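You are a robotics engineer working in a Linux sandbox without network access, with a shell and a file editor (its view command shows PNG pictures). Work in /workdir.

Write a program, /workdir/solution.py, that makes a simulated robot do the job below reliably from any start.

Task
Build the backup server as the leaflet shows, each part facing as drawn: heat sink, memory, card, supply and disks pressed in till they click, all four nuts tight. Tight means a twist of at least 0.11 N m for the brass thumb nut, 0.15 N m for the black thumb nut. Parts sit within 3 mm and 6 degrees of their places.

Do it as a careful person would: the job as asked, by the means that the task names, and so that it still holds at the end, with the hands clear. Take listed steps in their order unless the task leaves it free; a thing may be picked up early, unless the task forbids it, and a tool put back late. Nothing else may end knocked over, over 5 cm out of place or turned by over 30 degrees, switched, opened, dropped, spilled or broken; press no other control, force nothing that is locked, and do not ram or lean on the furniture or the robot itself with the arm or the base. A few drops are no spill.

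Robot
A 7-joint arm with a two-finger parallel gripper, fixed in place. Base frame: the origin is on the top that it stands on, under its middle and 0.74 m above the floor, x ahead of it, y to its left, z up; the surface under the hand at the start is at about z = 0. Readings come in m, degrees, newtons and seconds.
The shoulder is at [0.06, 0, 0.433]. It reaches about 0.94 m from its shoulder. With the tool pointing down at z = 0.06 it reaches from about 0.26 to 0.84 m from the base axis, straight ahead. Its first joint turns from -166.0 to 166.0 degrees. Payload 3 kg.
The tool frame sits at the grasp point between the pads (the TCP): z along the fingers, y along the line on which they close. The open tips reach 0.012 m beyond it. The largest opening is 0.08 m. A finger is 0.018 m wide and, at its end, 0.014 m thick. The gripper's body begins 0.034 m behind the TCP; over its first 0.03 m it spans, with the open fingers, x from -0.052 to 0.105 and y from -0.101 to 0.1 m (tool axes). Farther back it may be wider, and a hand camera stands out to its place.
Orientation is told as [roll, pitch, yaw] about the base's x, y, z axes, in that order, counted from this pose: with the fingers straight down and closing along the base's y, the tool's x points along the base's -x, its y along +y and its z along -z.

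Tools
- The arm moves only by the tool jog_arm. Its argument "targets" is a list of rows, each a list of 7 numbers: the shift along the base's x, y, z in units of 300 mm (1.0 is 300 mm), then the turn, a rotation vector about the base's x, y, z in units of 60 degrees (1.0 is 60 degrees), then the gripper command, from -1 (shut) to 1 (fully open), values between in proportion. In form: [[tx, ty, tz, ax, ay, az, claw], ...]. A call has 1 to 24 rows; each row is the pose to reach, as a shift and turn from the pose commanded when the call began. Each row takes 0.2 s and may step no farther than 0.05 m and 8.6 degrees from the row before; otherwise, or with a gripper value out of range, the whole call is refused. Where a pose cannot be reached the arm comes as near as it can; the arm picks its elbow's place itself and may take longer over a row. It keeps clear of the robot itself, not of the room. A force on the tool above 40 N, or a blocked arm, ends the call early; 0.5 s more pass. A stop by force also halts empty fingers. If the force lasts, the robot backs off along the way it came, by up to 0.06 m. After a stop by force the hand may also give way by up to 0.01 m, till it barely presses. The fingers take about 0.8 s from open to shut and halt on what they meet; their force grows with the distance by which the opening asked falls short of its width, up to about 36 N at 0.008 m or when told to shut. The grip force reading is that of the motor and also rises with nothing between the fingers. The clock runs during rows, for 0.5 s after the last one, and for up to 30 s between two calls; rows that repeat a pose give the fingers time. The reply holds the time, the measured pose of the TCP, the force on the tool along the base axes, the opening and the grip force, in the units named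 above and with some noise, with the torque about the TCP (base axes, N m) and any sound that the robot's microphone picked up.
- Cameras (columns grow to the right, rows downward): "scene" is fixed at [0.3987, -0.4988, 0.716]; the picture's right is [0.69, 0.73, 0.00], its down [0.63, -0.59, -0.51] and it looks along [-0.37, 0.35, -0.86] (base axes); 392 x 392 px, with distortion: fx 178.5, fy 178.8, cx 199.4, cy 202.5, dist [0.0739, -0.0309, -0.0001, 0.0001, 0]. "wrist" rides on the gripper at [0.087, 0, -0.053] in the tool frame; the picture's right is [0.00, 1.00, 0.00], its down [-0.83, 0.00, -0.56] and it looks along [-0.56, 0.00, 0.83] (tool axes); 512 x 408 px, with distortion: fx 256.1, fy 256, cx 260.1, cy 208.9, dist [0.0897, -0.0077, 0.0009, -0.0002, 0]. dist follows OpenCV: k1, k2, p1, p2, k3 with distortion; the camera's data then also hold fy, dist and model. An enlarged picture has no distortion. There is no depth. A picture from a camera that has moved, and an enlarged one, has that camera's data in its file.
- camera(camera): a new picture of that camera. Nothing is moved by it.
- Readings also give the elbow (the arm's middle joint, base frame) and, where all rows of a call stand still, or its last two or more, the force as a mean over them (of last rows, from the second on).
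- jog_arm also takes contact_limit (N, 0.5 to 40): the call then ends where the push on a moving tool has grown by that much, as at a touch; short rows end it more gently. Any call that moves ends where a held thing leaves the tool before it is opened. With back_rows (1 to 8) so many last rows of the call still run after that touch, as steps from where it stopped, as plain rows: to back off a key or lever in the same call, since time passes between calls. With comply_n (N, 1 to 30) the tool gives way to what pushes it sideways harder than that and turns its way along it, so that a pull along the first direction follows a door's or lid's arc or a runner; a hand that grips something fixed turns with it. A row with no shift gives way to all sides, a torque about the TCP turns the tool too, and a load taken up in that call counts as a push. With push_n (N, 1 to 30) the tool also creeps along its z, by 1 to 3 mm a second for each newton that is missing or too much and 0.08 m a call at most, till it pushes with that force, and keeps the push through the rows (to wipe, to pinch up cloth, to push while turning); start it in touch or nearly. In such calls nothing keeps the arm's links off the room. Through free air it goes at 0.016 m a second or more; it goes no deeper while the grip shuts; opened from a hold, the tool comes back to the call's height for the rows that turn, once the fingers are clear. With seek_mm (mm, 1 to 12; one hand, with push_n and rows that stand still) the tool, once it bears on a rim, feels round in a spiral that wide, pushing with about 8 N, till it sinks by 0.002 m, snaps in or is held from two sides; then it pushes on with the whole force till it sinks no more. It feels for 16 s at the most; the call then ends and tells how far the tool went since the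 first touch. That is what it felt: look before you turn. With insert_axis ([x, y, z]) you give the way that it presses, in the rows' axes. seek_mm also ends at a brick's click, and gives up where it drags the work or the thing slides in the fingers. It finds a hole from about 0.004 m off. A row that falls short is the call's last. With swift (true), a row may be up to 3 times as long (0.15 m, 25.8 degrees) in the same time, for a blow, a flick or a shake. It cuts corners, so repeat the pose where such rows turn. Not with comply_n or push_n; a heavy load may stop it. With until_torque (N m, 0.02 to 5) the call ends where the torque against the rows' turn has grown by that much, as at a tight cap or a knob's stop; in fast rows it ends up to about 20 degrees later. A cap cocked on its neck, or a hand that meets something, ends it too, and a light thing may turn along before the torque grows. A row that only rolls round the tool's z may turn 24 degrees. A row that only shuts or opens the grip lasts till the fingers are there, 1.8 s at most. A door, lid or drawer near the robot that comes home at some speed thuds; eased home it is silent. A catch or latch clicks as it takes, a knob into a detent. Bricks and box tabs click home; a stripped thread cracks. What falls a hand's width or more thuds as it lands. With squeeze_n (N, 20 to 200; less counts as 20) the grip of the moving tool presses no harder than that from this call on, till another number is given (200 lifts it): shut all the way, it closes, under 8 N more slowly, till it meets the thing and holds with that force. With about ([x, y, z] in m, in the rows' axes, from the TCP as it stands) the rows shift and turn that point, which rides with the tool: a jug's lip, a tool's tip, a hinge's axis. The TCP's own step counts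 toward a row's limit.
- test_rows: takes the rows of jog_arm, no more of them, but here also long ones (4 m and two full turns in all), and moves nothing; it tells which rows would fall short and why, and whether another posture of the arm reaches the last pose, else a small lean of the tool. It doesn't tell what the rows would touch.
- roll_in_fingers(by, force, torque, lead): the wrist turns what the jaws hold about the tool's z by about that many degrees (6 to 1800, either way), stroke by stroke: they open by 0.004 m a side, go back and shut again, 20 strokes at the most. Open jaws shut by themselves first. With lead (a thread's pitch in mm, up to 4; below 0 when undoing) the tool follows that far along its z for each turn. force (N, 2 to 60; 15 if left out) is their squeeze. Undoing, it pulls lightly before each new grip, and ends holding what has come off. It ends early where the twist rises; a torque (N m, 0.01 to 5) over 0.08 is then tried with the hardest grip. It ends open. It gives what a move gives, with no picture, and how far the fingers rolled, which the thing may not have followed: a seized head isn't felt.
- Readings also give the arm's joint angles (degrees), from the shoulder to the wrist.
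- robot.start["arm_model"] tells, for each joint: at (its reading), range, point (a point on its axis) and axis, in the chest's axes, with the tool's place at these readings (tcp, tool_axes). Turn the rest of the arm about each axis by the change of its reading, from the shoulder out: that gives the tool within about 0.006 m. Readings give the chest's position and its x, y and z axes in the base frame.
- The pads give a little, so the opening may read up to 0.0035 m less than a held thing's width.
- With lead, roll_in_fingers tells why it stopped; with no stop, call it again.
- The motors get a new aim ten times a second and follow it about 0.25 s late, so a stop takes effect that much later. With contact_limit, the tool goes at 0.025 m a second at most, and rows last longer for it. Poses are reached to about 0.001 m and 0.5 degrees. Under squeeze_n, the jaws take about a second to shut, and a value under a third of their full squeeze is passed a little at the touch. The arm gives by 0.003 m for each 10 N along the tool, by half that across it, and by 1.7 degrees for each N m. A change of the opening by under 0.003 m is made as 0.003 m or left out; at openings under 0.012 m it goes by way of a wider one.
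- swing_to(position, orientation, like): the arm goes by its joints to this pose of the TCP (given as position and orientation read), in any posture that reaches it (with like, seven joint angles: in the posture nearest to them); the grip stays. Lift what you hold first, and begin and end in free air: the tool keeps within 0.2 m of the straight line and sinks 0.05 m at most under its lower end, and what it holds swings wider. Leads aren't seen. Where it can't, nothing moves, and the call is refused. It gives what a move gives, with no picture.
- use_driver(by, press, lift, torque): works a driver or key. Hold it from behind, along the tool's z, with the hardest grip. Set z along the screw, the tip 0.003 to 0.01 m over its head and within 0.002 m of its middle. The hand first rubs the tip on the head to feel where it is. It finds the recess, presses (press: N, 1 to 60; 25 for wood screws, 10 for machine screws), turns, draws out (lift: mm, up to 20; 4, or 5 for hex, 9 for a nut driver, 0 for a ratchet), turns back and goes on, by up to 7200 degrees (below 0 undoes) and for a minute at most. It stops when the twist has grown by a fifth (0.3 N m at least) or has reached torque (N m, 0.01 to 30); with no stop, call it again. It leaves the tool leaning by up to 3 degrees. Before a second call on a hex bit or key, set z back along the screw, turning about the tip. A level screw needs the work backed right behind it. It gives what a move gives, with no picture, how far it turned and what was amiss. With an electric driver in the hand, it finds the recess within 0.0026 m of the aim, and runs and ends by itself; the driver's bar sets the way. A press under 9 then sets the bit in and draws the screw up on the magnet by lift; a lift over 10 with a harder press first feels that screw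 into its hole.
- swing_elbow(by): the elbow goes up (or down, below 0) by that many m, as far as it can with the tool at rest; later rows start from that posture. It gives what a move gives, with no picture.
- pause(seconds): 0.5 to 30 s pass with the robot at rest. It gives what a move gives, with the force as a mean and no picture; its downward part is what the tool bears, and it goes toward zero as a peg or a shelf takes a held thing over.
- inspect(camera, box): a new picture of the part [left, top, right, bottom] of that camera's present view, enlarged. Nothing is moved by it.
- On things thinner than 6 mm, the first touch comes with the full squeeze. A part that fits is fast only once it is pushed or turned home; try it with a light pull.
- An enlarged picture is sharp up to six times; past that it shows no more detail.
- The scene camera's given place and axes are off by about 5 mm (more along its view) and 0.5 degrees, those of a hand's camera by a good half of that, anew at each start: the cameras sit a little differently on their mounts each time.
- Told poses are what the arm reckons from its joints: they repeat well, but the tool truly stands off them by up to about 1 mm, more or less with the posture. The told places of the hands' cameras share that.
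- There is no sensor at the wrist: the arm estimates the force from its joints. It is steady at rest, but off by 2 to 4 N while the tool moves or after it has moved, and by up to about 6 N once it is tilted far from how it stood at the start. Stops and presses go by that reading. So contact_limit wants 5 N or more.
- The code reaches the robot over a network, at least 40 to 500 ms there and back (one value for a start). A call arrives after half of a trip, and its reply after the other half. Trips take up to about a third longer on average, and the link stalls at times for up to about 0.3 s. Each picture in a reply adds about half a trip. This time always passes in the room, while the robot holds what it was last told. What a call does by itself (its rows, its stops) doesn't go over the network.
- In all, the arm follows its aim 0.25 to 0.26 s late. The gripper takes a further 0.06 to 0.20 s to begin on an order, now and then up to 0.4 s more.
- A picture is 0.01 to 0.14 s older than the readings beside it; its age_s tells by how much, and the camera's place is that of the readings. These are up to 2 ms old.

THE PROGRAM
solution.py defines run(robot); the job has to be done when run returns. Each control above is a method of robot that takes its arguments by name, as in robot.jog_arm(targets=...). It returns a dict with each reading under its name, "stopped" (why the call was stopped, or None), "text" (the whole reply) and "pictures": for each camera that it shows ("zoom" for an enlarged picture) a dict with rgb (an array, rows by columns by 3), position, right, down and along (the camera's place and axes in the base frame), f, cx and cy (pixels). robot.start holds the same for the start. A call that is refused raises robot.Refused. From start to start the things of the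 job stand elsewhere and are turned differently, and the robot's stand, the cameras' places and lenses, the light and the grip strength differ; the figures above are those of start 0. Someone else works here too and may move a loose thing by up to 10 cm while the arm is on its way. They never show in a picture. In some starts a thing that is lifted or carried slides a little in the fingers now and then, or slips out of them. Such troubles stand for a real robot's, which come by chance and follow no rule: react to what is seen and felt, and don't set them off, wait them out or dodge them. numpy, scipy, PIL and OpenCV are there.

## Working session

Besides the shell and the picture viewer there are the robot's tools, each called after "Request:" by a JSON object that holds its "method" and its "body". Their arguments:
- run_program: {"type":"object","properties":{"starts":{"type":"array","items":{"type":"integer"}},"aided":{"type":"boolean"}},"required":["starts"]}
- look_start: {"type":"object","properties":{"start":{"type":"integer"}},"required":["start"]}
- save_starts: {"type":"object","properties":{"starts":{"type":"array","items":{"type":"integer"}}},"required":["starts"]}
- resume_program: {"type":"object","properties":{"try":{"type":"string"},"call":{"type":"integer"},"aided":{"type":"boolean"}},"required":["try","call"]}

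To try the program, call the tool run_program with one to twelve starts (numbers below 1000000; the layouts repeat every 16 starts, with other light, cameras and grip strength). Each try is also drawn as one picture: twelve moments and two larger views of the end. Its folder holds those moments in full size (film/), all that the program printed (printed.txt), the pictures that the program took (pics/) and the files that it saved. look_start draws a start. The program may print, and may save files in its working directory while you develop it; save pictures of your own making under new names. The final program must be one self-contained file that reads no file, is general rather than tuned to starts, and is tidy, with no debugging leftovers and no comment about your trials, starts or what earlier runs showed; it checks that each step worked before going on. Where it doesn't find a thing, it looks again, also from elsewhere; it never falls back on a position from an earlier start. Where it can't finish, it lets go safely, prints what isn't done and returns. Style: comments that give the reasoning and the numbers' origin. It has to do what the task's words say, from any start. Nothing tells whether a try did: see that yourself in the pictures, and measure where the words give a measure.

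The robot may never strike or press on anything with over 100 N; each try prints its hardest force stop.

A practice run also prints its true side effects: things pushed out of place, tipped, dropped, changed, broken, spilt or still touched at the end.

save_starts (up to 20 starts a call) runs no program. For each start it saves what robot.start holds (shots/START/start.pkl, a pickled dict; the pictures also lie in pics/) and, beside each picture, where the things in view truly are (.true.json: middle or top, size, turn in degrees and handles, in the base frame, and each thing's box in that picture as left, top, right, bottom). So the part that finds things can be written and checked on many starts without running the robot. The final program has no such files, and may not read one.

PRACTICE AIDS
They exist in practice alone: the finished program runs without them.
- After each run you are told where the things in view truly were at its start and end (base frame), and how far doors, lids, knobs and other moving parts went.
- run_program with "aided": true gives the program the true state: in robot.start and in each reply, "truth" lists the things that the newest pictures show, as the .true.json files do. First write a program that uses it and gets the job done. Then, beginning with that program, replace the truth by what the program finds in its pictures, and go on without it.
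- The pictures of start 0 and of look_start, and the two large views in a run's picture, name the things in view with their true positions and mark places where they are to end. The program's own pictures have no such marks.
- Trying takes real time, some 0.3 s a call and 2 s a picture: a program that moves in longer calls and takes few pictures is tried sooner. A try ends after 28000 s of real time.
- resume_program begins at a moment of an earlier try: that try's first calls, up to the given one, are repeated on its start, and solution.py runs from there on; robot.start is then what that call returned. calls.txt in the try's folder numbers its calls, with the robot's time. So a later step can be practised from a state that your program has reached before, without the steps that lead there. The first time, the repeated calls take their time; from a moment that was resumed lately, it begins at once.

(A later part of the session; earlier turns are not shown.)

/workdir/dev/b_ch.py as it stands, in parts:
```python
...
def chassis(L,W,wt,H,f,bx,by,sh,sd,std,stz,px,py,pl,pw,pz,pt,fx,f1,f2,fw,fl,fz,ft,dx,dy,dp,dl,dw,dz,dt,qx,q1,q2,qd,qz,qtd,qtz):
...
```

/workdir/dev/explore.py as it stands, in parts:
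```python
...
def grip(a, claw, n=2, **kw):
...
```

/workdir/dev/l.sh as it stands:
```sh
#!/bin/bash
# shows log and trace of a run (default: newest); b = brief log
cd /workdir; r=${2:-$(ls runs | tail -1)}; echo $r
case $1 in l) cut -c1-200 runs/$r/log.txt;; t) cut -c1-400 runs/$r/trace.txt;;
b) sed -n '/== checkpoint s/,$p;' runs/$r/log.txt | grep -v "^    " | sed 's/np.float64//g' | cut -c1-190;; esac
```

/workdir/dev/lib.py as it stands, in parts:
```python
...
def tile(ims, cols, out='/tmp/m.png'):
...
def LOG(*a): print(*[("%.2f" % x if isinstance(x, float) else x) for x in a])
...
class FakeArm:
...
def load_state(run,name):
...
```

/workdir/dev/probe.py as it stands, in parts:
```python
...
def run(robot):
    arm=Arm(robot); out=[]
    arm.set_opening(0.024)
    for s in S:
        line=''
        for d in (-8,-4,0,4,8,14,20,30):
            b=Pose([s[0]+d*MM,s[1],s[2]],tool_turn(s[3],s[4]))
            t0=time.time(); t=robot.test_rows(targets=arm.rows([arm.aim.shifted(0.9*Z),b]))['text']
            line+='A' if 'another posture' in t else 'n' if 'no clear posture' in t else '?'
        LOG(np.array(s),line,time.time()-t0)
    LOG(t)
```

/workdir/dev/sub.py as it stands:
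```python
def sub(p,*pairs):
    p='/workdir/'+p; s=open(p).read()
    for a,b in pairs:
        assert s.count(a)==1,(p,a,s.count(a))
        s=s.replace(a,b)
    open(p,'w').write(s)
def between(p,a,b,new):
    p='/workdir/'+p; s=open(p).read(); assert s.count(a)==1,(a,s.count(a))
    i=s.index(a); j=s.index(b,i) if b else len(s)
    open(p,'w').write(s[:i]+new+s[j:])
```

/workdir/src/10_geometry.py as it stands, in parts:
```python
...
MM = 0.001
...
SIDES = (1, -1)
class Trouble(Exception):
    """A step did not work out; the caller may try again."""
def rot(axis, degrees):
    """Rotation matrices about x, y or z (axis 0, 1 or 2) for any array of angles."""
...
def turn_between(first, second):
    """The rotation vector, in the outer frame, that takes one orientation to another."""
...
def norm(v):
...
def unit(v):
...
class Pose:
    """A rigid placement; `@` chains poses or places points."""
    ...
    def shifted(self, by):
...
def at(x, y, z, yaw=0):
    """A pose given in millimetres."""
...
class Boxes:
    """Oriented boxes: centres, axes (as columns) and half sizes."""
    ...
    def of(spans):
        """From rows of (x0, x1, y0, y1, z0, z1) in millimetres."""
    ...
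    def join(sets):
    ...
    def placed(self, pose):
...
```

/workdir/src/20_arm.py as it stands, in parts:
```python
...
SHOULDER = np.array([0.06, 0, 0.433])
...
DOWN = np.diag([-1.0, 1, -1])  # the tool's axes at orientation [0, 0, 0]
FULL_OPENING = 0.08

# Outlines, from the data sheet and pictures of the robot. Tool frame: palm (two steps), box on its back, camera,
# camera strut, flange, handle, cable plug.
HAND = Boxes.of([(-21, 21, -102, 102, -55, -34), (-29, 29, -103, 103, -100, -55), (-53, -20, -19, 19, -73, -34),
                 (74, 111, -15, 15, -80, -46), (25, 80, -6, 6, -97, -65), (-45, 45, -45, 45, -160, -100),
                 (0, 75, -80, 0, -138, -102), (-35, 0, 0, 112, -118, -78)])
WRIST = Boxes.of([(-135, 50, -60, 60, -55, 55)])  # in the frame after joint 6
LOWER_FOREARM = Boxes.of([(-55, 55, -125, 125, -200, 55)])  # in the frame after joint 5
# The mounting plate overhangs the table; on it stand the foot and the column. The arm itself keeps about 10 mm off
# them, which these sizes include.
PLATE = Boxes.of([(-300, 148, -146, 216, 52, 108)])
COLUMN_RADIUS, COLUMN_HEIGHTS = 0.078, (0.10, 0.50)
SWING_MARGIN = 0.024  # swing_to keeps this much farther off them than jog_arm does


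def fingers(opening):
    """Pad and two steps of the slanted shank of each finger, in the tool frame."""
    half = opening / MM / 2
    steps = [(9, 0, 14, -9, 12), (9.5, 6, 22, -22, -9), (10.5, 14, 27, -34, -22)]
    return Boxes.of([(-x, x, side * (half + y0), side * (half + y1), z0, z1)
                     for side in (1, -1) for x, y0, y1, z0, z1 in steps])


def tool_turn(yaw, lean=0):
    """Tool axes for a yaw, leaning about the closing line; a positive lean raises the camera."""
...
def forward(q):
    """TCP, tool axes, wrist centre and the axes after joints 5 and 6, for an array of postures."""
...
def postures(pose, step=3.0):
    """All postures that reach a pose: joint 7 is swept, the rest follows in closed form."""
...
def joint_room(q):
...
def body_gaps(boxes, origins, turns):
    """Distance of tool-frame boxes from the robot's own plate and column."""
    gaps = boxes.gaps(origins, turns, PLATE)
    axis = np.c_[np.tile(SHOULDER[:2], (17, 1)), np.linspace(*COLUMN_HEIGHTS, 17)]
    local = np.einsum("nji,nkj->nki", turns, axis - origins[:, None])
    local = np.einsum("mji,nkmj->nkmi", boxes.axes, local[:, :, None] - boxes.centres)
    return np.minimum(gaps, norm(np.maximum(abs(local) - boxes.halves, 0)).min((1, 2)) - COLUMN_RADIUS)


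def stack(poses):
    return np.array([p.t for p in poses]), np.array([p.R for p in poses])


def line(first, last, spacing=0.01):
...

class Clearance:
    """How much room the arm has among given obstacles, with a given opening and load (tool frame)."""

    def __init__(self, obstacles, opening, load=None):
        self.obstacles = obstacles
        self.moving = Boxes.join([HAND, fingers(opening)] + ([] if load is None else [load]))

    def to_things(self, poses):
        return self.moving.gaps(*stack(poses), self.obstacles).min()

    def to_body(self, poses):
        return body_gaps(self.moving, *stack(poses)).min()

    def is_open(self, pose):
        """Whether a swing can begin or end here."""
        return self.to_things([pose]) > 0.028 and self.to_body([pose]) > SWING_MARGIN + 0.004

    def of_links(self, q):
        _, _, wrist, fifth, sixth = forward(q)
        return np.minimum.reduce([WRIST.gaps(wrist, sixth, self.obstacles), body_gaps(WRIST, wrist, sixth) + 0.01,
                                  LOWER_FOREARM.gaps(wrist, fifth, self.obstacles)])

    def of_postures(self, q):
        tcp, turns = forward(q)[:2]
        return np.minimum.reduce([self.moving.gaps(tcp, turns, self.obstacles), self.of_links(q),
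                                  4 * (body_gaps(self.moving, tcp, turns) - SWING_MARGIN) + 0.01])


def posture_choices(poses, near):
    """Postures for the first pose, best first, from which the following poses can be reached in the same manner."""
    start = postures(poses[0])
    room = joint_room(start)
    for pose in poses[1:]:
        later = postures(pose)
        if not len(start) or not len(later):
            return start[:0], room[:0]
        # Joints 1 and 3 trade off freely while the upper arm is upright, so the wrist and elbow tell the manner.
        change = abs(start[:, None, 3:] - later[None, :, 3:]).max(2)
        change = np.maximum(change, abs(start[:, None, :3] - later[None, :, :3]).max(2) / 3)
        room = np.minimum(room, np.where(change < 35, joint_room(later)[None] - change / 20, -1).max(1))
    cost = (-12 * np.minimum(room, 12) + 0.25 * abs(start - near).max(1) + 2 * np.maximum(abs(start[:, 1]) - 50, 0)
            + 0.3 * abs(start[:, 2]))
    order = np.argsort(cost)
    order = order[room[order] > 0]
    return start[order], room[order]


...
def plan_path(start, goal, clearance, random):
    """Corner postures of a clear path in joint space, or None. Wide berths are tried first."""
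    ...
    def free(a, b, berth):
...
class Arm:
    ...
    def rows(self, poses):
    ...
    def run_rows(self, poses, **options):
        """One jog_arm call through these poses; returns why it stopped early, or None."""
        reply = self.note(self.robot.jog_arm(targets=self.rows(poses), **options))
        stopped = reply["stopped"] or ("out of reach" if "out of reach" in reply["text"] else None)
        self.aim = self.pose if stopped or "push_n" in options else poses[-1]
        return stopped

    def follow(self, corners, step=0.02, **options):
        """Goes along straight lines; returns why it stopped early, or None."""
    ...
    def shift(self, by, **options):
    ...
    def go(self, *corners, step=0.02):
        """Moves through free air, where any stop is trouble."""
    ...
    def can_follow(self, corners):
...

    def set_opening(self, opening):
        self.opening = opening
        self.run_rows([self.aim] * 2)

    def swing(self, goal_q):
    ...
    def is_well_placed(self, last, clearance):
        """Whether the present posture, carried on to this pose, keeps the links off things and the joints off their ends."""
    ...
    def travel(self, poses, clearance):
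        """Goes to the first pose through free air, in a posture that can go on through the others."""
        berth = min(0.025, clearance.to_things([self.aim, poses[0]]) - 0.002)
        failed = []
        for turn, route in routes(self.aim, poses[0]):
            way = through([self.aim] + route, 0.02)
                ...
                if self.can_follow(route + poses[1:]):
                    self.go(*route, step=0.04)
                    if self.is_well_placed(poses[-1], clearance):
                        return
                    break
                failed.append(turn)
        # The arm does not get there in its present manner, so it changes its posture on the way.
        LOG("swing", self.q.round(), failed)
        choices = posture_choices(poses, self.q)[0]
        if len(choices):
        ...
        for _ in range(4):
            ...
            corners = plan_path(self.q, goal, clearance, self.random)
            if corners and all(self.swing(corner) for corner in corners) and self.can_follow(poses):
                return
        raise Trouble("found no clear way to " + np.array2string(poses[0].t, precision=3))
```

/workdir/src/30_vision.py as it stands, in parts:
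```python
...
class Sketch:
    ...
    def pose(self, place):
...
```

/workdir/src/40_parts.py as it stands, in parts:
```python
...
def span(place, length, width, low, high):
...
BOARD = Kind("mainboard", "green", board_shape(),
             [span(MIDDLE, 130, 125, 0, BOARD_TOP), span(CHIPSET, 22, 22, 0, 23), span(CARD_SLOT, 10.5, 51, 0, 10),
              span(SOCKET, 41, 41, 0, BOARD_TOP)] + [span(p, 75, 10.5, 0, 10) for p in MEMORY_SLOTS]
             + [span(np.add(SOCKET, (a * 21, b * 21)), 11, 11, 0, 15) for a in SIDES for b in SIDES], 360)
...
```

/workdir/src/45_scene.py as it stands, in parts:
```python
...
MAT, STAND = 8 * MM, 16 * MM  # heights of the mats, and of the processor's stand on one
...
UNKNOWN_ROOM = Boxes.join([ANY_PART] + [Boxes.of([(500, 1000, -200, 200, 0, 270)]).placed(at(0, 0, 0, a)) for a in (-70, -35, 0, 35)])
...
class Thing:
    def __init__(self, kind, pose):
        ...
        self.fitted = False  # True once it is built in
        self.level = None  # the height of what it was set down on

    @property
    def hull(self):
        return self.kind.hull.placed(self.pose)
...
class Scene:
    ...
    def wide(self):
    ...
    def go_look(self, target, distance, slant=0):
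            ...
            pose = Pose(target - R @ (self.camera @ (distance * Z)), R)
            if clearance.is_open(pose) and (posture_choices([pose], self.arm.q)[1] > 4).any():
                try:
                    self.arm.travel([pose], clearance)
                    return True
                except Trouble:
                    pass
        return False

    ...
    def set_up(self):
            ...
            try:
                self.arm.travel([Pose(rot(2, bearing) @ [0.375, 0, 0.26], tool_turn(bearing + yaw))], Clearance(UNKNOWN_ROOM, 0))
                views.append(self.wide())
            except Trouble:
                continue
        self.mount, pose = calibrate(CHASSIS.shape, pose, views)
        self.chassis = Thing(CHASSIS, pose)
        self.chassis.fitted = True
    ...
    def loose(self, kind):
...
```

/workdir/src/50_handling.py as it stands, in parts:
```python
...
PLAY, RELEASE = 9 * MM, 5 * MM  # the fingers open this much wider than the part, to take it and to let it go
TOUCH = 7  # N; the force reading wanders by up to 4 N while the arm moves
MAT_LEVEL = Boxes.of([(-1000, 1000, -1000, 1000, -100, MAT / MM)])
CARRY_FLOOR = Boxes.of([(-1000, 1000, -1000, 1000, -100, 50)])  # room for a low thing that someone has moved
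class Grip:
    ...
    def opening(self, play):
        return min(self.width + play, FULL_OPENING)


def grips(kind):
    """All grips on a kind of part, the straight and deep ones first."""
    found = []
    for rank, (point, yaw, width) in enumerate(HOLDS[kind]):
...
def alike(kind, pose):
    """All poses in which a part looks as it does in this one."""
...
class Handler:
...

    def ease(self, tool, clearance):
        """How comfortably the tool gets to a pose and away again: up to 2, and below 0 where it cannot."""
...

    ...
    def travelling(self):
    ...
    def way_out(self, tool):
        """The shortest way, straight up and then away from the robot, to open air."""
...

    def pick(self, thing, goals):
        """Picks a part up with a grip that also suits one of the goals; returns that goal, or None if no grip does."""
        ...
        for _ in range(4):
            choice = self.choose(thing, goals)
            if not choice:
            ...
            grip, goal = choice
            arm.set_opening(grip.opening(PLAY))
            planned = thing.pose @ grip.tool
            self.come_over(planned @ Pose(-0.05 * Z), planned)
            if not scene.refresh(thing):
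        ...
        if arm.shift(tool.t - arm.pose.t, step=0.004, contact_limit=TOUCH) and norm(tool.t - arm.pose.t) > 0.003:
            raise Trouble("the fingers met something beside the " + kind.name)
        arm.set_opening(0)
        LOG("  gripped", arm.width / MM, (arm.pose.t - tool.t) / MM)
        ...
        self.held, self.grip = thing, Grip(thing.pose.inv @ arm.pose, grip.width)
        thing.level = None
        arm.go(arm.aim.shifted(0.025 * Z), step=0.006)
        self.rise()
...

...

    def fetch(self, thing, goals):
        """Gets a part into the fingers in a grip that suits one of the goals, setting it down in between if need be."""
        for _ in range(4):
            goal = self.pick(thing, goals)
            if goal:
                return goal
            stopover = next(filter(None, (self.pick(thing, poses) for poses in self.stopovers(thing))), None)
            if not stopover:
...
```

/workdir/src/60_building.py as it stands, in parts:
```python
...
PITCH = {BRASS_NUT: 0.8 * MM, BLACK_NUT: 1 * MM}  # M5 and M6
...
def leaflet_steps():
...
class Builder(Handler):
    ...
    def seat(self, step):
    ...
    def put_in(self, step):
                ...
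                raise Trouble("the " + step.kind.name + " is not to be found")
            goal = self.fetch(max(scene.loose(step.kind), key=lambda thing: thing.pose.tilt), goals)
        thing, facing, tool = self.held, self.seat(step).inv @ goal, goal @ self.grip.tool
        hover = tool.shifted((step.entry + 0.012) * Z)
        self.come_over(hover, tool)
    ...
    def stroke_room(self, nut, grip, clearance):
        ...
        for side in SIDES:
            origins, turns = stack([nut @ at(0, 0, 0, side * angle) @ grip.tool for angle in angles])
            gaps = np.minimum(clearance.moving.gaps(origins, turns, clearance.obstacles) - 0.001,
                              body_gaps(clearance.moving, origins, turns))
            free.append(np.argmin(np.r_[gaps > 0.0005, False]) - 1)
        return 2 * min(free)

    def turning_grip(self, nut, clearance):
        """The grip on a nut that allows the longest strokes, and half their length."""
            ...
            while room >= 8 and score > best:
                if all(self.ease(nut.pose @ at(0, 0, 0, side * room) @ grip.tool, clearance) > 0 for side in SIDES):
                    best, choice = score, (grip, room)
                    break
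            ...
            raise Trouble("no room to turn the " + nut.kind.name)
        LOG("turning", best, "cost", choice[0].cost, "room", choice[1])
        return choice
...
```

```bash
cd /workdir && dev/l.sh l
```

```text
029_start9
[ 0.17  0.17  0.09 22.54 15.34] nnAAAAAA 0.69
[   0.24    0.13    0.06 -118.5    -3.54] nnAAAAAA 0.61
[ 0.24  0.02  0.09 65.29  9.7 ] nnAAAAAA 0.76
[ 0.25  0.01  0.02 76.89  4.4 ] nnAAAAAn 0.74
[ 0.16 -0.18  0.04 19.8  50.57] nnAAAAAA 0.67
[  0.22  -0.11   0.04 -63.54  13.33] nnAAAAAA 0.58
[   0.24   -0.17    0.04 -127.78   -0.69] nnAAAAAA 0.68
[  0.24   0.17   0.02 -58.83  14.62] nnAAAAAA 0.71
[  0.23   0.15   0.04 -52.48  17.3 ] nnAAAAAA 0.61
[ 0.16 -0.14  0.09  1.31 40.18] nnAAAAAA 0.59
[  0.23   0.12   0.09  60.11 -14.85] nnAAAAAA 0.63
[ 0.21 -0.13  0.02 48.99 40.29] nnAAAAAA 0.76
[ 0.25  0.14  0.02 -2.22  6.16] nnAAAAAA 0.73
[  0.22   0.07   0.02 -14.85  20.26] nnAAAAAA 0.64
[  0.18  -0.19   0.02 109.98   8.43] AAAAAAAA 0.77
[  0.23   0.08   0.06 -37.98   9.27] nnAAAAAA 0.62
[  0.15  -0.15   0.06 -23.62  22.21] nnAAAAAA 0.76
[  0.24  -0.07   0.09 -23.8   10.85] nnAAAAAA 0.72
[  0.23  -0.12   0.02 -54.48   5.49] AAAAAAAA 0.64
[   0.25   -0.14    0.06 -120.57   12.46] nnAAAAAA 0.55
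[  0.18  -0.1    0.06 -21.26  31.41] nnAAAAAA 0.76
[  0.22   0.12   0.09  99.88 -10.59] nnAAAAAA 0.65
[  0.2   -0.06   0.04 -47.08  39.11] nnAAAAAA 0.65
[ 0.22  0.01  0.04 58.28 49.27] nnAAAAAA 0.88
[ 0.19  0.13  0.04 39.25 52.19] nnAAAAAA 0.77
[ 0.23 -0.08  0.02 33.1   9.62] nnAAAAAA 0.64
[  0.15  -0.15   0.04 -47.51  18.62] nnAAAAAA 0.60
[ 0.18  0.12  0.04  7.45 18.27] AAAAAAAA 0.75
[  0.21  -0.05   0.02 -10.74  26.17] nnAAAAAA 0.66
[  0.25   0.13   0.04 -74.29   3.08] nnAAAAAA 0.64
would fall short: row 1, 2 (row 1: the arm is stretched; short by 0.308 m and 0.0 degrees; another posture of the arm reaches the last pose)
```

```bash
cd /workdir
cat > /tmp/t.py <<'EOF'
exec(open('/workdir/dev/lib.py').read())
s=load_state('027_start3','10'); b=Builder(s); arm=s.arm
arm.q=np.array([8.,20,-42,141,29,28,-58]); arm.opening=0
step=leaflet_steps()[11]; d=min(s.loose(step.kind),key=lambda t:norm(t.pose.t-[.436,-.275,0])); d.pose=at(436.4,-275,8,-90)
b.held=d; b.grip=[g for g in b.grips[d.kind] if g.cost==0 and (d.pose@g.tool).R[0,0]<0][0]
tool=b.seat(step)@b.grip.tool; hover=tool.shifted(0.067*Z); above,outside=b.way_out(hover); print(tool.t,above.t,outside.t)
for p in (tool,hover,above,outside):
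    q=postures(p); print(len(q), joint_room(q).max(), sorted(set((q[:,4]/20).round().astype(int)*20)))
ch,room=posture_choices([outside,above,hover,tool],arm.q); print(len(ch),room[:10]); print(ch[:5].round())
cl=b.travelling(); print(cl.of_links(ch[:10]),cl.of_postures(ch[:10]),cl.of_postures(arm.q[None]))
t0=time.time(); print(plan_path(arm.q,ch[0],cl,arm.random),time.time()-t0)
EOF
OPENBLAS_NUM_THREADS=1 python3 /tmp/t.py
```

```text
[ 0.235 -0.161  0.122] [ 0.235 -0.161  0.279] [ 0.235 -0.161  0.279]
121 19.609664511954804 [np.int64(-160), np.int64(-140), np.int64(-120), np.int64(-100), np.int64(-80), np.int64(-60), np.int64(60), np.int64(80), np.int64(100), np.int64(120), np.int64(140), np.int64(160)]
65 12.901394454003793 [np.int64(-160), np.int64(-140), np.int64(-120), np.int64(120), np.int64(140), np.int64(160)]Traceback (most recent call last):
  File "/tmp/t.py", line 8, in <module>
    q=postures(p); print(len(q), joint_room(q).max(), sorted(set((q[:,4]/20).round().astype(int)*20)))
                                 ~~~~~~~~~~~~~~~~~^^
    return umr_maximum(a, axis, None, out, keepdims, initial, where)
ValueError: zero-size array to reduction operation maximum which has no identity
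```

```bash
cd /workdir && cat > /tmp/t.py <<'EOF'
exec(open('/workdir/dev/lib.py').read())
for name,xy in (('bay1 L3',(.235,-.161)),('bay1 L9',(.2,-.172)),('post L9',(.175,-.131)),('bar L9',(.265,-.129)),('bay3 L9',(.252,-.171))):
    print(name)
    for z in (0.122,0.16,0.2,0.24,0.28):
        out=''
        for yaw in range(0,360,30):
            q=postures(Pose([*xy,z],tool_turn(yaw)))
            out+=' %3.0f'%(joint_room(q).max() if len(q) else -1)
        print('  ',z,out)
EOF
OPENBLAS_NUM_THREADS=1 python3 /tmp/t.py
```

```text
bay1 L3
   0.122   20  20  20  20  20  20  20  20  20  20  19  19
   0.16   18  18  18  18  18  18  18  18  18  18  18  18
   0.2   11  11  11  11  11  11  11  11  11  11  11  11
   0.24    4   4   4   4   4   4   4   4   4   4   4   4
   0.28   -1  -1  -1  -1  -1  -1  -1  -1  -1  -1  -1  -1
bay1 L9
   0.122   17  17  17  17  17  17  17  17  17  17  17  17
   0.16   16  16  16  16  16  16  16  16  16  16  15  15
   0.2   12  12  12  12  12  12  12  12  12  12  12  12
   0.24    5   5   5   5   5   5   5   5   5   5   5   5
   0.28   -1  -1  -1  -1  -1  -1  -1  -1  -1  -1  -1  -1
post L9
   0.122   10  10  10  10  10  10  10  10  10  10  10  10
   0.16    8   8   8   8   8   8   8   8   8   8   8   8
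   0.2    7   7   7   7   7   7   7   7   7   7   7   7
   0.24    6   6   6   6   6   6   6   6   6   6   6   6
   0.28   -1  -1  -1  -1  -1  -1  -1  -1  -1  -1  -1  -1
bar L9
   0.122   20  20  20  20  20  20  20  20  20  20  20  20
   0.16   18  18  18  18  18  18  18  18  18  18  18  18
   0.2   11  11  11  11  11  11  11  11  11  11  11  11
   0.24    4   4   4   4   4   4   4   4   4   4   4   4
   0.28   -1  -1  -1  -1  -1  -1  -1  -1  -1  -1  -1  -1
bay3 L9
   0.122   22  22  22  22  22  22  22  22  22  22  22  22
   0.16   17  17  17  17  17  17  17  17  17  17  17  17
   0.2   10  10  10  10  10  10  10  10  10  10  10  10
   0.24    4   3   4   4   4   4   4   4   4   4   4   4
   0.28    1   1   1   1   1   1   1   1   1   1   1   1
```

```bash
cd /workdir && python3 - <<'EOF'
exec(open('dev/sub.py').read())
between('src/20_arm.py','# Outlines, from the data sheet','def fingers(','''# Outlines, from the data sheet and pictures of the robot. Tool frame: palm (two steps), box on its back, camera,
# camera strut and flange; then the handle and the cable plug.
HAND = Boxes.of([(-21, 21, -102, 102, -55, -34), (-29, 29, -103, 103, -100, -55), (-53, -20, -19, 19, -73, -34),
                 (74, 111, -15, 15, -80, -46), (25, 80, -6, 6, -97, -65), (-45, 45, -45, 45, -160, -100)])
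FITTINGS = Boxes.of([(0, 75, -80, 0, -138, -102), (-35, 0, 0, 112, -118, -78)])
WRIST = Boxes.of([(-135, 50, -60, 60, -55, 55)])  # in the frame after joint 6
LOWER_FOREARM = Boxes.of([(-55, 55, -125, 125, -200, 55)])  # in the frame after joint 5
# The mounting plate overhangs the table; on it stand the foot and the column, here as balls (x, y, z, radius).
# The sizes include the berth that the arm itself gives them, as test_rows tells it.
PLATE = Boxes.of([(-300, 144, -131, 215, 64, 98)])
COLUMN = np.r_[[(53, 70, 164, 55), (57, 35, 165, 76), (60, 0, 167, 95), (60, 0, 190, 90)],
               np.linspace((60, 0, 240, 72), (60, 0, 500, 78), 11)] * MM
SWING_MARGIN = 0.028  # swing_to keeps this much farther off them than jog_arm does


''')
between('src/20_arm.py','    axis = np.c_[np.tile(SHOULDER','def stack(','''    local = np.einsum("nji,nkj->nki", turns, COLUMN[:, :3] - origins[:, None])
    local = np.einsum("mji,nkmj->nkmi", boxes.axes, local[:, :, None] - boxes.centres, optimize=True)
    return np.minimum(gaps, (norm(np.maximum(abs(local) - boxes.halves, 0)) - COLUMN[:, 3:]).min((1, 2)))


''')
between('src/20_arm.py','class Clearance:','def posture_choices(','''class Clearance:
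    """How much room the arm has among given obstacles, with a given opening and load (tool frame)."""

    def __init__(self, obstacles, opening, load=None):
        self.obstacles, self.opening = obstacles, opening
        self.hand = Boxes.join([HAND, fingers(opening)] + ([] if load is None else [load]))
        self.moving = Boxes.join([self.hand, FITTINGS])

    def gaps(self, origins, turns):
        """For each pose of the tool, its distance from the things and from the robot's own body."""
        return self.moving.gaps(origins, turns, self.obstacles), body_gaps(self.hand, origins, turns)

    def to_things(self, poses):
        return self.moving.gaps(*stack(poses), self.obstacles).min()

    def to_body(self, poses):
        return body_gaps(self.hand, *stack(poses)).min()

    def are_open(self, things, body):
        """Whether a swing can begin or end at such distances."""
        return (things > 0.028) & (body > SWING_MARGIN + 0.004)

    def of_links(self, q):
        _, _, wrist, fifth, sixth = forward(q)
        return np.minimum.reduce([WRIST.gaps(wrist, sixth, self.obstacles), body_gaps(WRIST, wrist, sixth) + 0.01,
                                  LOWER_FOREARM.gaps(wrist, fifth, self.obstacles)])

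    def of_postures(self, q):
        things, body = self.gaps(*forward(q)[:2])
        return np.minimum.reduce([things, self.of_links(q), 4 * (body - SWING_MARGIN) + 0.01])

    def joint_room(self, poses):
        """How far (degrees) the joints stay from their ends along these poses, in the best posture that is clear."""
        choices, room = posture_choices(poses, np.zeros(7))
        return room[self.of_links(choices) > 0.012].max(initial=0) if len(choices) else 0

    def ways_out(self, poses):
        """Ways from the first pose to open air, shortest first: straight up, then level, outwards or sideways."""
        tool = poses[0]
        headings = rot(2, [0, 45, -45, 90, -90]) @ unit((tool.t - SHOULDER) * [1, 1, 0])
        shifts = np.arange(0, 0.23, 0.01)[:, None, None, None] * Z + headings[:, None] * np.arange(0, 0.12, 0.01)[:, None]
        origins = tool.t + shifts.reshape(-1, 3)
        things, body = np.reshape(self.gaps(origins, np.tile(tool.R, (len(origins), 1, 1))), (2, *shifts.shape[:3]))
        clear = ((np.minimum.accumulate(body[:, :1, :1]) > min(body[0, 0, 0], 0) - 0.002) & self.are_open(things, body)
                 & (np.minimum.accumulate(things, 2) > 0.011) & (np.minimum.accumulate(body, 2) > 0))
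        shifts = sorted(shifts[clear], key=lambda shift: shift[2] + 1.3 * norm(shift[:2]) - 0.2 * shift @ headings[0])
        while shifts:
            way = [tool.shifted(shifts[0] * Z), tool.shifted(shifts[0])]
            if self.joint_room(way[::-1] + poses) > 2:
                yield way
            shifts = [shift for shift in shifts if norm(shift - shifts[0]) > 0.018]


''')
sub('src/20_arm.py',('''    def set_opening(self, opening):
        self.opening = opening
        self.run_rows([self.aim] * 2)
''','''    def can_reach(self, pose, opening):
        """Whether, by the arm's own reckoning, some posture reaches this pose clear of the robot itself."""
        row = self.rows([pose])[0][:6] + [2 * opening / FULL_OPENING - 1]
        text = self.robot.test_rows(targets=[row])["text"]
        return "fall short" not in text or "another posture" in text

    def set_opening(self, opening):
        self.opening = opening
        # Letting go of a part that has latched can jolt the arm into a stop, which also halts the fingers.
        if self.run_rows([self.aim] * 2) and opening:
            self.run_rows([self.aim] * 2)
'''),
('''        """Goes to the first pose through free air, in a posture that can go on through the others."""''',
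 '''        """Goes to the first pose through free air, in a posture that can go on through the others, if it can."""'''),
('''                    self.go(*route, step=0.04)
                    if self.is_well_placed(poses[-1], clearance):
                        return
                    break
''','''                    stopped = self.follow(route, 0.04)
                    if stopped not in (None, OUT_OF_REACH):
                        raise Trouble("the arm stopped on its way: " + stopped)
                    if not stopped and self.is_well_placed(poses[-1], clearance) and self.can_follow(poses):
                        return True
                    break
'''),
('''self.can_follow(poses):
                return
        raise Trouble("found no clear way to " + np.array2string(poses[0].t, precision=3))
''','''self.can_follow(poses):
                return True
        return False
'''),
('''("out of reach" if "out of reach" in reply["text"] else None)''','''(OUT_OF_REACH if OUT_OF_REACH in reply["text"] else None)'''),
('''FULL_OPENING = 0.08
''','''FULL_OPENING = 0.08
OUT_OF_REACH = "out of reach"
'''),
('''LOG("swing", self.q.round(), failed)''','''LOG("swing", self.q.round(), len(failed))'''))
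sub('src/45_scene.py',('''            if clearance.is_open(pose) and (posture_choices([pose], self.arm.q)[1] > 4).any():
                try:
                    self.arm.travel([pose], clearance)
                    return True
                except Trouble:
                    pass
''','''            if (clearance.are_open(*clearance.gaps(*stack([pose])))[0] and clearance.joint_room([pose]) > 4
                    and self.arm.travel([pose], clearance)):
                return True
'''),
('''            try:
                self.arm.travel([Pose(rot(2, bearing) @ [0.375, 0, 0.26], tool_turn(bearing + yaw))], Clearance(UNKNOWN_ROOM, 0))
                views.append(self.wide())
            except Trouble:
                continue
''','''            tool = Pose(rot(2, bearing) @ [0.375, 0, 0.26], tool_turn(bearing + yaw))
            if self.arm.travel([tool], Clearance(UNKNOWN_ROOM, 0)):
                views.append(self.wide())
'''),
('''        self.level = None  # the height of what it was set down on
''','''        self.level = None  # the height of what it was set down on
        self.origin = None  # where it was last picked up
        self.bad_grips = []  # the tool's axes, in the part's frame, of grips that did not work out
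'''))
between('src/50_handling.py','    def ease(self, tool, clearance):','    def pick(self','''    def ease(self, tool, clearance, rise=0.05):
        """How comfortably the tool gets to a pose and away again: up to 2, and below 0 where it cannot."""
        if tool.R[2, 2] > -0.35 or clearance.to_things([tool]) < 0.001 or HAND.gaps(*stack([tool]), MAT_LEVEL)[0] < 0.002:
            return -1
        above, back = tool.shifted(rise * Z), tool @ Pose(-0.05 * Z)
        way = line(tool, above) + line(tool, back)
        gap = min(clearance.to_things(way), 0.5 * clearance.to_body(way) + 0.001)
        room = clearance.joint_room([tool, above]) if gap > 0.001 else 0
        return min(gap / 0.006, 1) + min(room / 10, 1) if room > 2 else -1

    def is_reached(self, tool, clearance):
        """Close to the robot's body, where the outlines here are too rough, the arm itself is asked."""
        nearer = tool.shifted(0.002 * unit((SHOULDER - tool.t) * [1, 1, 0]))
        return clearance.to_body([tool]) > 0.02 or self.arm.can_reach(nearer, clearance.opening)

    def choose(self, thing, goals, entry):
        """The best grip with the best of the goals for it, or None if no grip suits both the part and a goal."""
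        ground = Boxes.of([span(thing.middle / MM, 120, 120, -50, min(thing.lowest, MAT) / MM - 0.3)])
        obstacles, known = Boxes.join([self.scene.obstacles(thing), ground]), {}

        def key(tool, opening):
            return tuple(np.round(np.r_[tool.t * 200, tool.R.ravel() * 5, opening * 100], 1) + 0)

        def ease(tool, opening, rise):
            if key(tool, opening) not in known:
                known[key(tool, opening)] = self.ease(tool, Clearance(obstacles, opening), rise)
            return known[key(tool, opening)]

        def holds_up(grip, tool, play, rise):
            """The costly checks, for the winner only."""
            clearance = self.travelling(thing, grip, grip.opening(play))
            if not (any(clearance.ways_out([tool.shifted(rise * Z), tool])) and self.is_reached(tool, clearance)):
                known[key(tool, clearance.opening)] = -1
            return known[key(tool, clearance.opening)] > 0

        for _ in range(25):
            best, choice = -math.inf, None
            for grip in self.grips[thing.kind]:
                if 6 - grip.cost < best:
                    break
                tool, cost = thing.pose @ grip.tool, grip.cost + 1.5 * sum(map(grip.resembles, thing.bad_grips))
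                here = ease(tool, grip.opening(PLAY), 0.05)
                for goal in goals if here > 0 and here + 4 - cost > best else []:
                    there = ease(goal @ grip.tool, grip.opening(RELEASE), entry + 0.03)
                    turn = norm(turn_between(self.arm.aim.R, tool.R)) + norm(turn_between(thing.pose.R, goal.R))
                    score = here + 2 * there - turn / 900 - cost
                    if there > 0 and score > best:
                        best, choice = score, (grip, goal)
            if not choice:
                return None
            grip, goal = choice
            LOG("choose", thing.kind.name, best, "cost", grip.cost, "width", grip.width / MM, "lean", round(math.degrees(math.asin(grip.tool.R[2, 0]))), "yaw", round(Pose(R=goal.R @ grip.tool.R @ DOWN).yaw), len(known))
            if (holds_up(grip, thing.pose @ grip.tool, PLAY, 0.02)
                    and holds_up(grip, goal @ grip.tool, RELEASE, entry + HOVER)):
                return choice
        return None

    def travelling(self, *carrying):
        """The clearance for longer moves, as things are now or with a given thing, grip and opening."""
        thing, grip, opening = carrying or (self.held, self.grip, self.arm.opening)
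        load = thing and thing.kind.hull.placed(grip.tool.inv)
        return Clearance(Boxes.join([self.scene.obstacles(thing), CARRY_FLOOR]), opening, load)

    def rise(self):
        for way in itertools.islice(self.travelling().ways_out([self.arm.aim]), 15):
            if self.arm.can_follow(way):
                return self.arm.go(*way)
        raise Trouble("found no way up from " + np.array2string(self.arm.pose.t, precision=3))

    def come_over(self, hover, *onward):
        """Travels to open air near a pose and comes in to it, in a posture that can go on through further poses."""
        clearance = self.travelling()
        for above, outside in itertools.islice(clearance.ways_out([hover, *onward]), 3):
            if self.arm.travel([outside, above, hover, *onward], clearance):
                return self.arm.go(above, hover)
        raise Trouble("found no clear way to " + np.array2string(hover.t, precision=3))

''')
sub('src/50_handling.py',('''    def pick(self, thing, goals):''','''    def pick(self, thing, goals, entry):'''),
('choice = self.choose(thing, goals)','choice = self.choose(thing, goals, entry)'),
('''        return min(self.width + play, FULL_OPENING)
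''','''        return min(self.width + play, FULL_OPENING)

    def resembles(self, axes):
        """Whether this grip closes along about the same line, and comes from about the same side."""
        return abs(self.tool.R[:, 1] @ axes[:, 1]) > 0.9 and self.tool.R[:, 2] @ axes[:, 2] > 0.96
'''),
('''TOUCH = 7 ''','''HOVER = 12 * MM  # a part is lined up this far above where it first meets its seat
TOUCH = 7 '''),
('''            raise Trouble("the fingers met something beside the " + kind.name)
''','''            thing.bad_grips.append(grip.tool.R)
            raise Trouble("the fingers met something beside the " + kind.name)
'''),
('''            arm.set_opening(grip.opening(PLAY))
            raise Trouble''','''            arm.set_opening(grip.opening(PLAY))
            thing.bad_grips.append(grip.tool.R)
            raise Trouble'''),
('''        thing.level = None
''','''        thing.origin, thing.level = thing.pose, None
'''),
('def fetch(self, thing, goals):','def fetch(self, thing, goals, entry):'),
('goal = self.pick(thing, goals)','goal = self.pick(thing, goals, entry)'),
('(self.pick(thing, poses) for','(self.pick(thing, poses, 0.008) for'))
sub('src/60_building.py',('thing.pose.tilt), goals)','thing.pose.tilt), goals, step.entry)'),
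('hover = tool.shifted((step.entry + 0.012) * Z)','hover = tool.shifted((step.entry + HOVER) * Z)'),
('''            origins, turns = stack([nut @ at(0, 0, 0, side * angle) @ grip.tool for angle in angles])
            gaps = np.minimum(clearance.moving.gaps(origins, turns, clearance.obstacles) - 0.001,
                              body_gaps(clearance.moving, origins, turns))
            free.append(np.argmin(np.r_[gaps > 0.0005, False]) - 1)
''','''            things, body = clearance.gaps(*stack([nut @ at(0, 0, 0, side * angle) @ grip.tool for angle in angles]))
            free.append(np.argmin(np.r_[(things > 0.0015) & (body > 0.002), False]) - 1)
'''),
('''                if all(self.ease(nut.pose @ at(0, 0, 0, side * room) @ grip.tool, clearance) > 0 for side in SIDES):
''','''                tools = [nut.pose @ at(0, 0, 0, side * room) @ grip.tool for side in (1, 0, -1)]
                if (self.ease(tools[1], clearance) > 0 and clearance.joint_room(tools) > 2
                        and all(self.is_reached(tool, clearance) for tool in tools)):
'''),
('''"room", choice[1])''','''"lean", round(math.degrees(math.asin(choice[0].tool.R[2, 0]))), "yaw", round(Pose(R=nut.pose.R @ choice[0].tool.R @ DOWN).yaw), "room", choice[1])'''))
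EOF
cat > dev/t_plan.py <<'EOF'
exec(open('/workdir/dev/lib.py').read())
# usage: t_plan.py run checkpoint : plans all grips offline
s=load_state(sys.argv[1],sys.argv[2]); b=Builder(s); FakeArm.can_reach=lambda *a:True; b.bench=next(t.pose for t in s.things if t.kind is BOARD)
if len(sys.argv)>3:
    d=np.array([float(sys.argv[3]),0,0])*MM; s.chassis.pose=s.chassis.pose.shifted(d); s.leaflet.pose=s.leaflet.pose.shifted(d)
for step in leaflet_steps():
    loose=s.loose(step.kind)
    if not loose: print('missing',step.kind.name); continue
    t=min(loose,key=lambda t:t.pose.tilt); t0=time.time()
    if t.pose.tilt>30: t.pose=b.bench
    c=b.choose(t,alike(step.kind,b.seat(step)),step.entry)
    if not c: print('NO GRIP',step.kind.name)
    t.pose=b.seat(step); t.fitted=True
    if step.kind in PITCH:
        try: b.turning_grip(t,Clearance(s.obstacles(t),b.grips[t.kind][0].opening(7*MM)))
        except Trouble as e: print(e)
    if time.time()-t0>2: print('   t',time.time()-t0)
EOF
OPENBLAS_NUM_THREADS=1 python3 dev/t_plan.py 027_start9 s
```

```text
choose mainboard 5.48 cost 0.20 width 22.00 lean 0 yaw -178 20
NO GRIP brass thumb nut
turning 0.78 cost 2.21 lean 44 yaw 2 room 14
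   t 12.92148208618164
choose brass thumb nut 5.96 cost 0.00 width 17.50 lean 0 yaw 32 48
turning 2.74 cost 0.00 lean 0 yaw 2 room 42.00
   t 2.15688419342041
choose processor 2.95 cost 1.41 width 33.80 lean -11 yaw -178 360
choose heat sink 3.65 cost 1.37 width 46.00 lean -22 yaw -178 302
choose memory module 5.80 cost 0.00 width 68.00 lean 0 yaw -178 4
choose memory module 6.00 cost 0.00 width 68.00 lean 0 yaw 2 4
choose card 5.80 cost 0.00 width 13.80 lean 0 yaw -178 5
choose power supply 5.90 cost 0.00 width 43.30 lean 0 yaw -88 4
choose fan 4.82 cost 0.67 width 15.00 lean 0 yaw -178 36
choose fan 4.67 cost 1.18 width 50.00 lean -11 yaw 92 34
choose blue disk 5.91 cost 0.00 width 29.40 lean 0 yaw 2 4
choose orange disk 5.80 cost 0.20 width 69.70 lean 0 yaw 2 8
choose blue disk 5.80 cost 0.20 width 69.70 lean 0 yaw 2 8
choose blue disk 5.80 cost 0.20 width 69.70 lean 0 yaw 2 8
choose orange disk 5.41 cost 0.00 width 29.40 lean 0 yaw 2 20
choose blue disk 6.00 cost 0.00 width 29.40 lean 0 yaw 2 4
choose clamp bar 4.33 cost 0.45 width 16.00 lean 0 yaw 2 44
choose black thumb nut 5.22 cost 0.00 width 22.50 lean 0 yaw 92 192
turning 2.53 cost 0.00 lean 0 yaw 122 room 38
   t 2.2546911239624023
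choose black thumb nut 6.00 cost 0.00 width 22.50 lean 0 yaw 2 48
turning 2.48 cost 0.00 lean 0 yaw 2 room 29.40
   t 3.339872360229492
```

```bash
cd /workdir && cat > /tmp/t.py <<'EOF'
exec(open('/workdir/dev/lib.py').read())
s=load_state('027_start9','0'); b=Builder(s); step=leaflet_steps()[1]; seat=b.seat(step); print(seat.t, s.chassis.pose.t)
cl=Clearance(s.obstacles(),0.0225)
for back in (0,3):
  for yaw0,leans in ((180,range(-12,-40,-3)),(0,range(33,56,3))):
    print('back',back,'yaw',yaw0,'+', list(range(-30,31,10)))
    for lean in leans:
        P=[Pose(seat.t+0.017*Z,tool_turn(yaw0+y,lean))@Pose(-(6+back)*MM*Z) for y in range(-30,31,10)]
        th,bo=cl.gaps(*stack(P)); print('  ',lean,' '.join('%3.0f/%3.0f'%(a/MM,c/MM) for a,c in zip(th,bo)))
EOF
OPENBLAS_NUM_THREADS=1 python3 /tmp/t.py
```

```text
[0.177 0.079 0.018] [ 0.266 -0.053  0.   ]
back 0 yaw 180 + [-30, -20, -10, 0, 10, 20, 30]
   -12   5/-30   5/-14   5/-13   5/-10   5/-13   5/-14   5/-26
   -15   5/-26   5/-12   5/-10   5/ -8   5/-10   5/-12   5/-26
   -18   5/-24   5/ -9   5/ -8   5/ -5   5/ -8   5/ -9   5/-24
   -21   4/-22   4/ -7   4/ -5   4/ -2   4/ -5   4/ -7   4/-22
   -24   4/-20   4/ -4   4/ -2   4/  1   4/ -2   4/ -4   4/-20
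   -27   4/-18   4/ -2   4/  1   4/  4   4/  1   4/ -2   4/-18
   -30  -1/-16  -0/ -0   3/  4   3/  7   3/  4   3/ -0   3/-16
   -33  -7/-14  -6/  2  -1/  8   2/ 10  -4/  8   2/  2   3/-14
   -36 -14/-12 -11/  4  -6/ 11  -3/ 14 -10/ 11  -1/  4   3/-12
   -39 -20/-10 -16/  7 -11/ 14  -8/ 17 -16/ 14  -3/  7   3/-10
back 0 yaw 0 + [-30, -20, -10, 0, 10, 20, 30]
   33   1/-14   2/  2   3/ -4   3/ -8   3/-13   3/-15   3/-14
   36  -2/-12  -0/  4   3/ -1   3/ -5   3/ -9   3/-11   3/-12
   39  -6/-10  -3/  7   1/  2   3/ -2   3/ -6   3/ -6   3/-10
   42  -9/ -8  -5/  9  -1/  6   3/  1   3/ -1   3/ -1   3/ -8
   45 -12/ -6  -7/ 11  -3/  9   1/  5   1/  4   1/  4   2/ -6
   48 -14/ -4  -9/ 13  -5/ 12  -3/ 10  -3/  9  -2/  9   0/ -4
   51 -16/ -2 -11/ 15  -6/ 16  -6/ 14  -6/ 14  -3/ 15  -3/ -2
   54 -18/ -1 -13/ 17 -10/ 20 -10/ 19 -10/ 20  -6/ 17  -6/ -1
back 3 yaw 180 + [-30, -20, -10, 0, 10, 20, 30]
   -12   8/-31   8/-14   8/-12   8/-10   8/-12   8/-13   8/-23
   -15   8/-26   8/-11   8/-10   8/ -7   8/-10   8/-11   8/-23
   -18   7/-23   7/ -8   7/ -7   7/ -4   7/ -7   7/ -8   7/-23
   -21   7/-21   7/ -6   7/ -4   7/ -1   7/ -4   7/ -6   7/-21
   -24   7/-19   7/ -3   7/ -1   7/  2   7/ -1   7/ -3   7/-19
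   -27   6/-17   6/ -1   6/  3   6/  5   6/  3   6/ -1   6/-17
   -30   2/-15   3/  1   6/  6   6/  9   5/  6   6/  1   6/-15
   -33  -5/-13  -3/  4   2/  9   5/ 12  -1/  9   3/  4   6/-13
   -36 -11/-11  -8/  6  -3/ 13  -0/ 16  -8/ 13   1/  6   5/-11
   -39 -18/ -9 -13/  8  -8/ 16  -5/ 19 -14/ 16  -2/  8   5/ -9
back 3 yaw 0 + [-30, -20, -10, 0, 10, 20, 30]
   33   4/-13   5/  4   6/ -4   6/ -8   6/-12   6/-14   6/-13
   36   0/-11   3/  5   5/ -1   5/ -5   5/ -9   5/-10   5/-11
   39  -3/ -9   0/  8   4/  3   5/ -1   5/ -4   5/ -5   5/ -9
   42  -6/ -6  -2/ 11   2/  7   5/  3   5/  0   4/  0   5/ -6
   45  -9/ -4  -4/ 13   0/ 10   3/  7   3/  5   3/  6   5/ -4
   48 -11/ -2  -6/ 15  -2/ 13  -1/ 11  -1/ 11  -1/ 11   2/ -2
   51 -13/ -0  -8/ 17  -4/ 17  -4/ 16  -4/ 16  -2/ 17  -1/ -0
   54 -15/  2 -10/ 19  -8/ 22  -8/ 21  -8/ 22  -5/ 19  -5/  2
```

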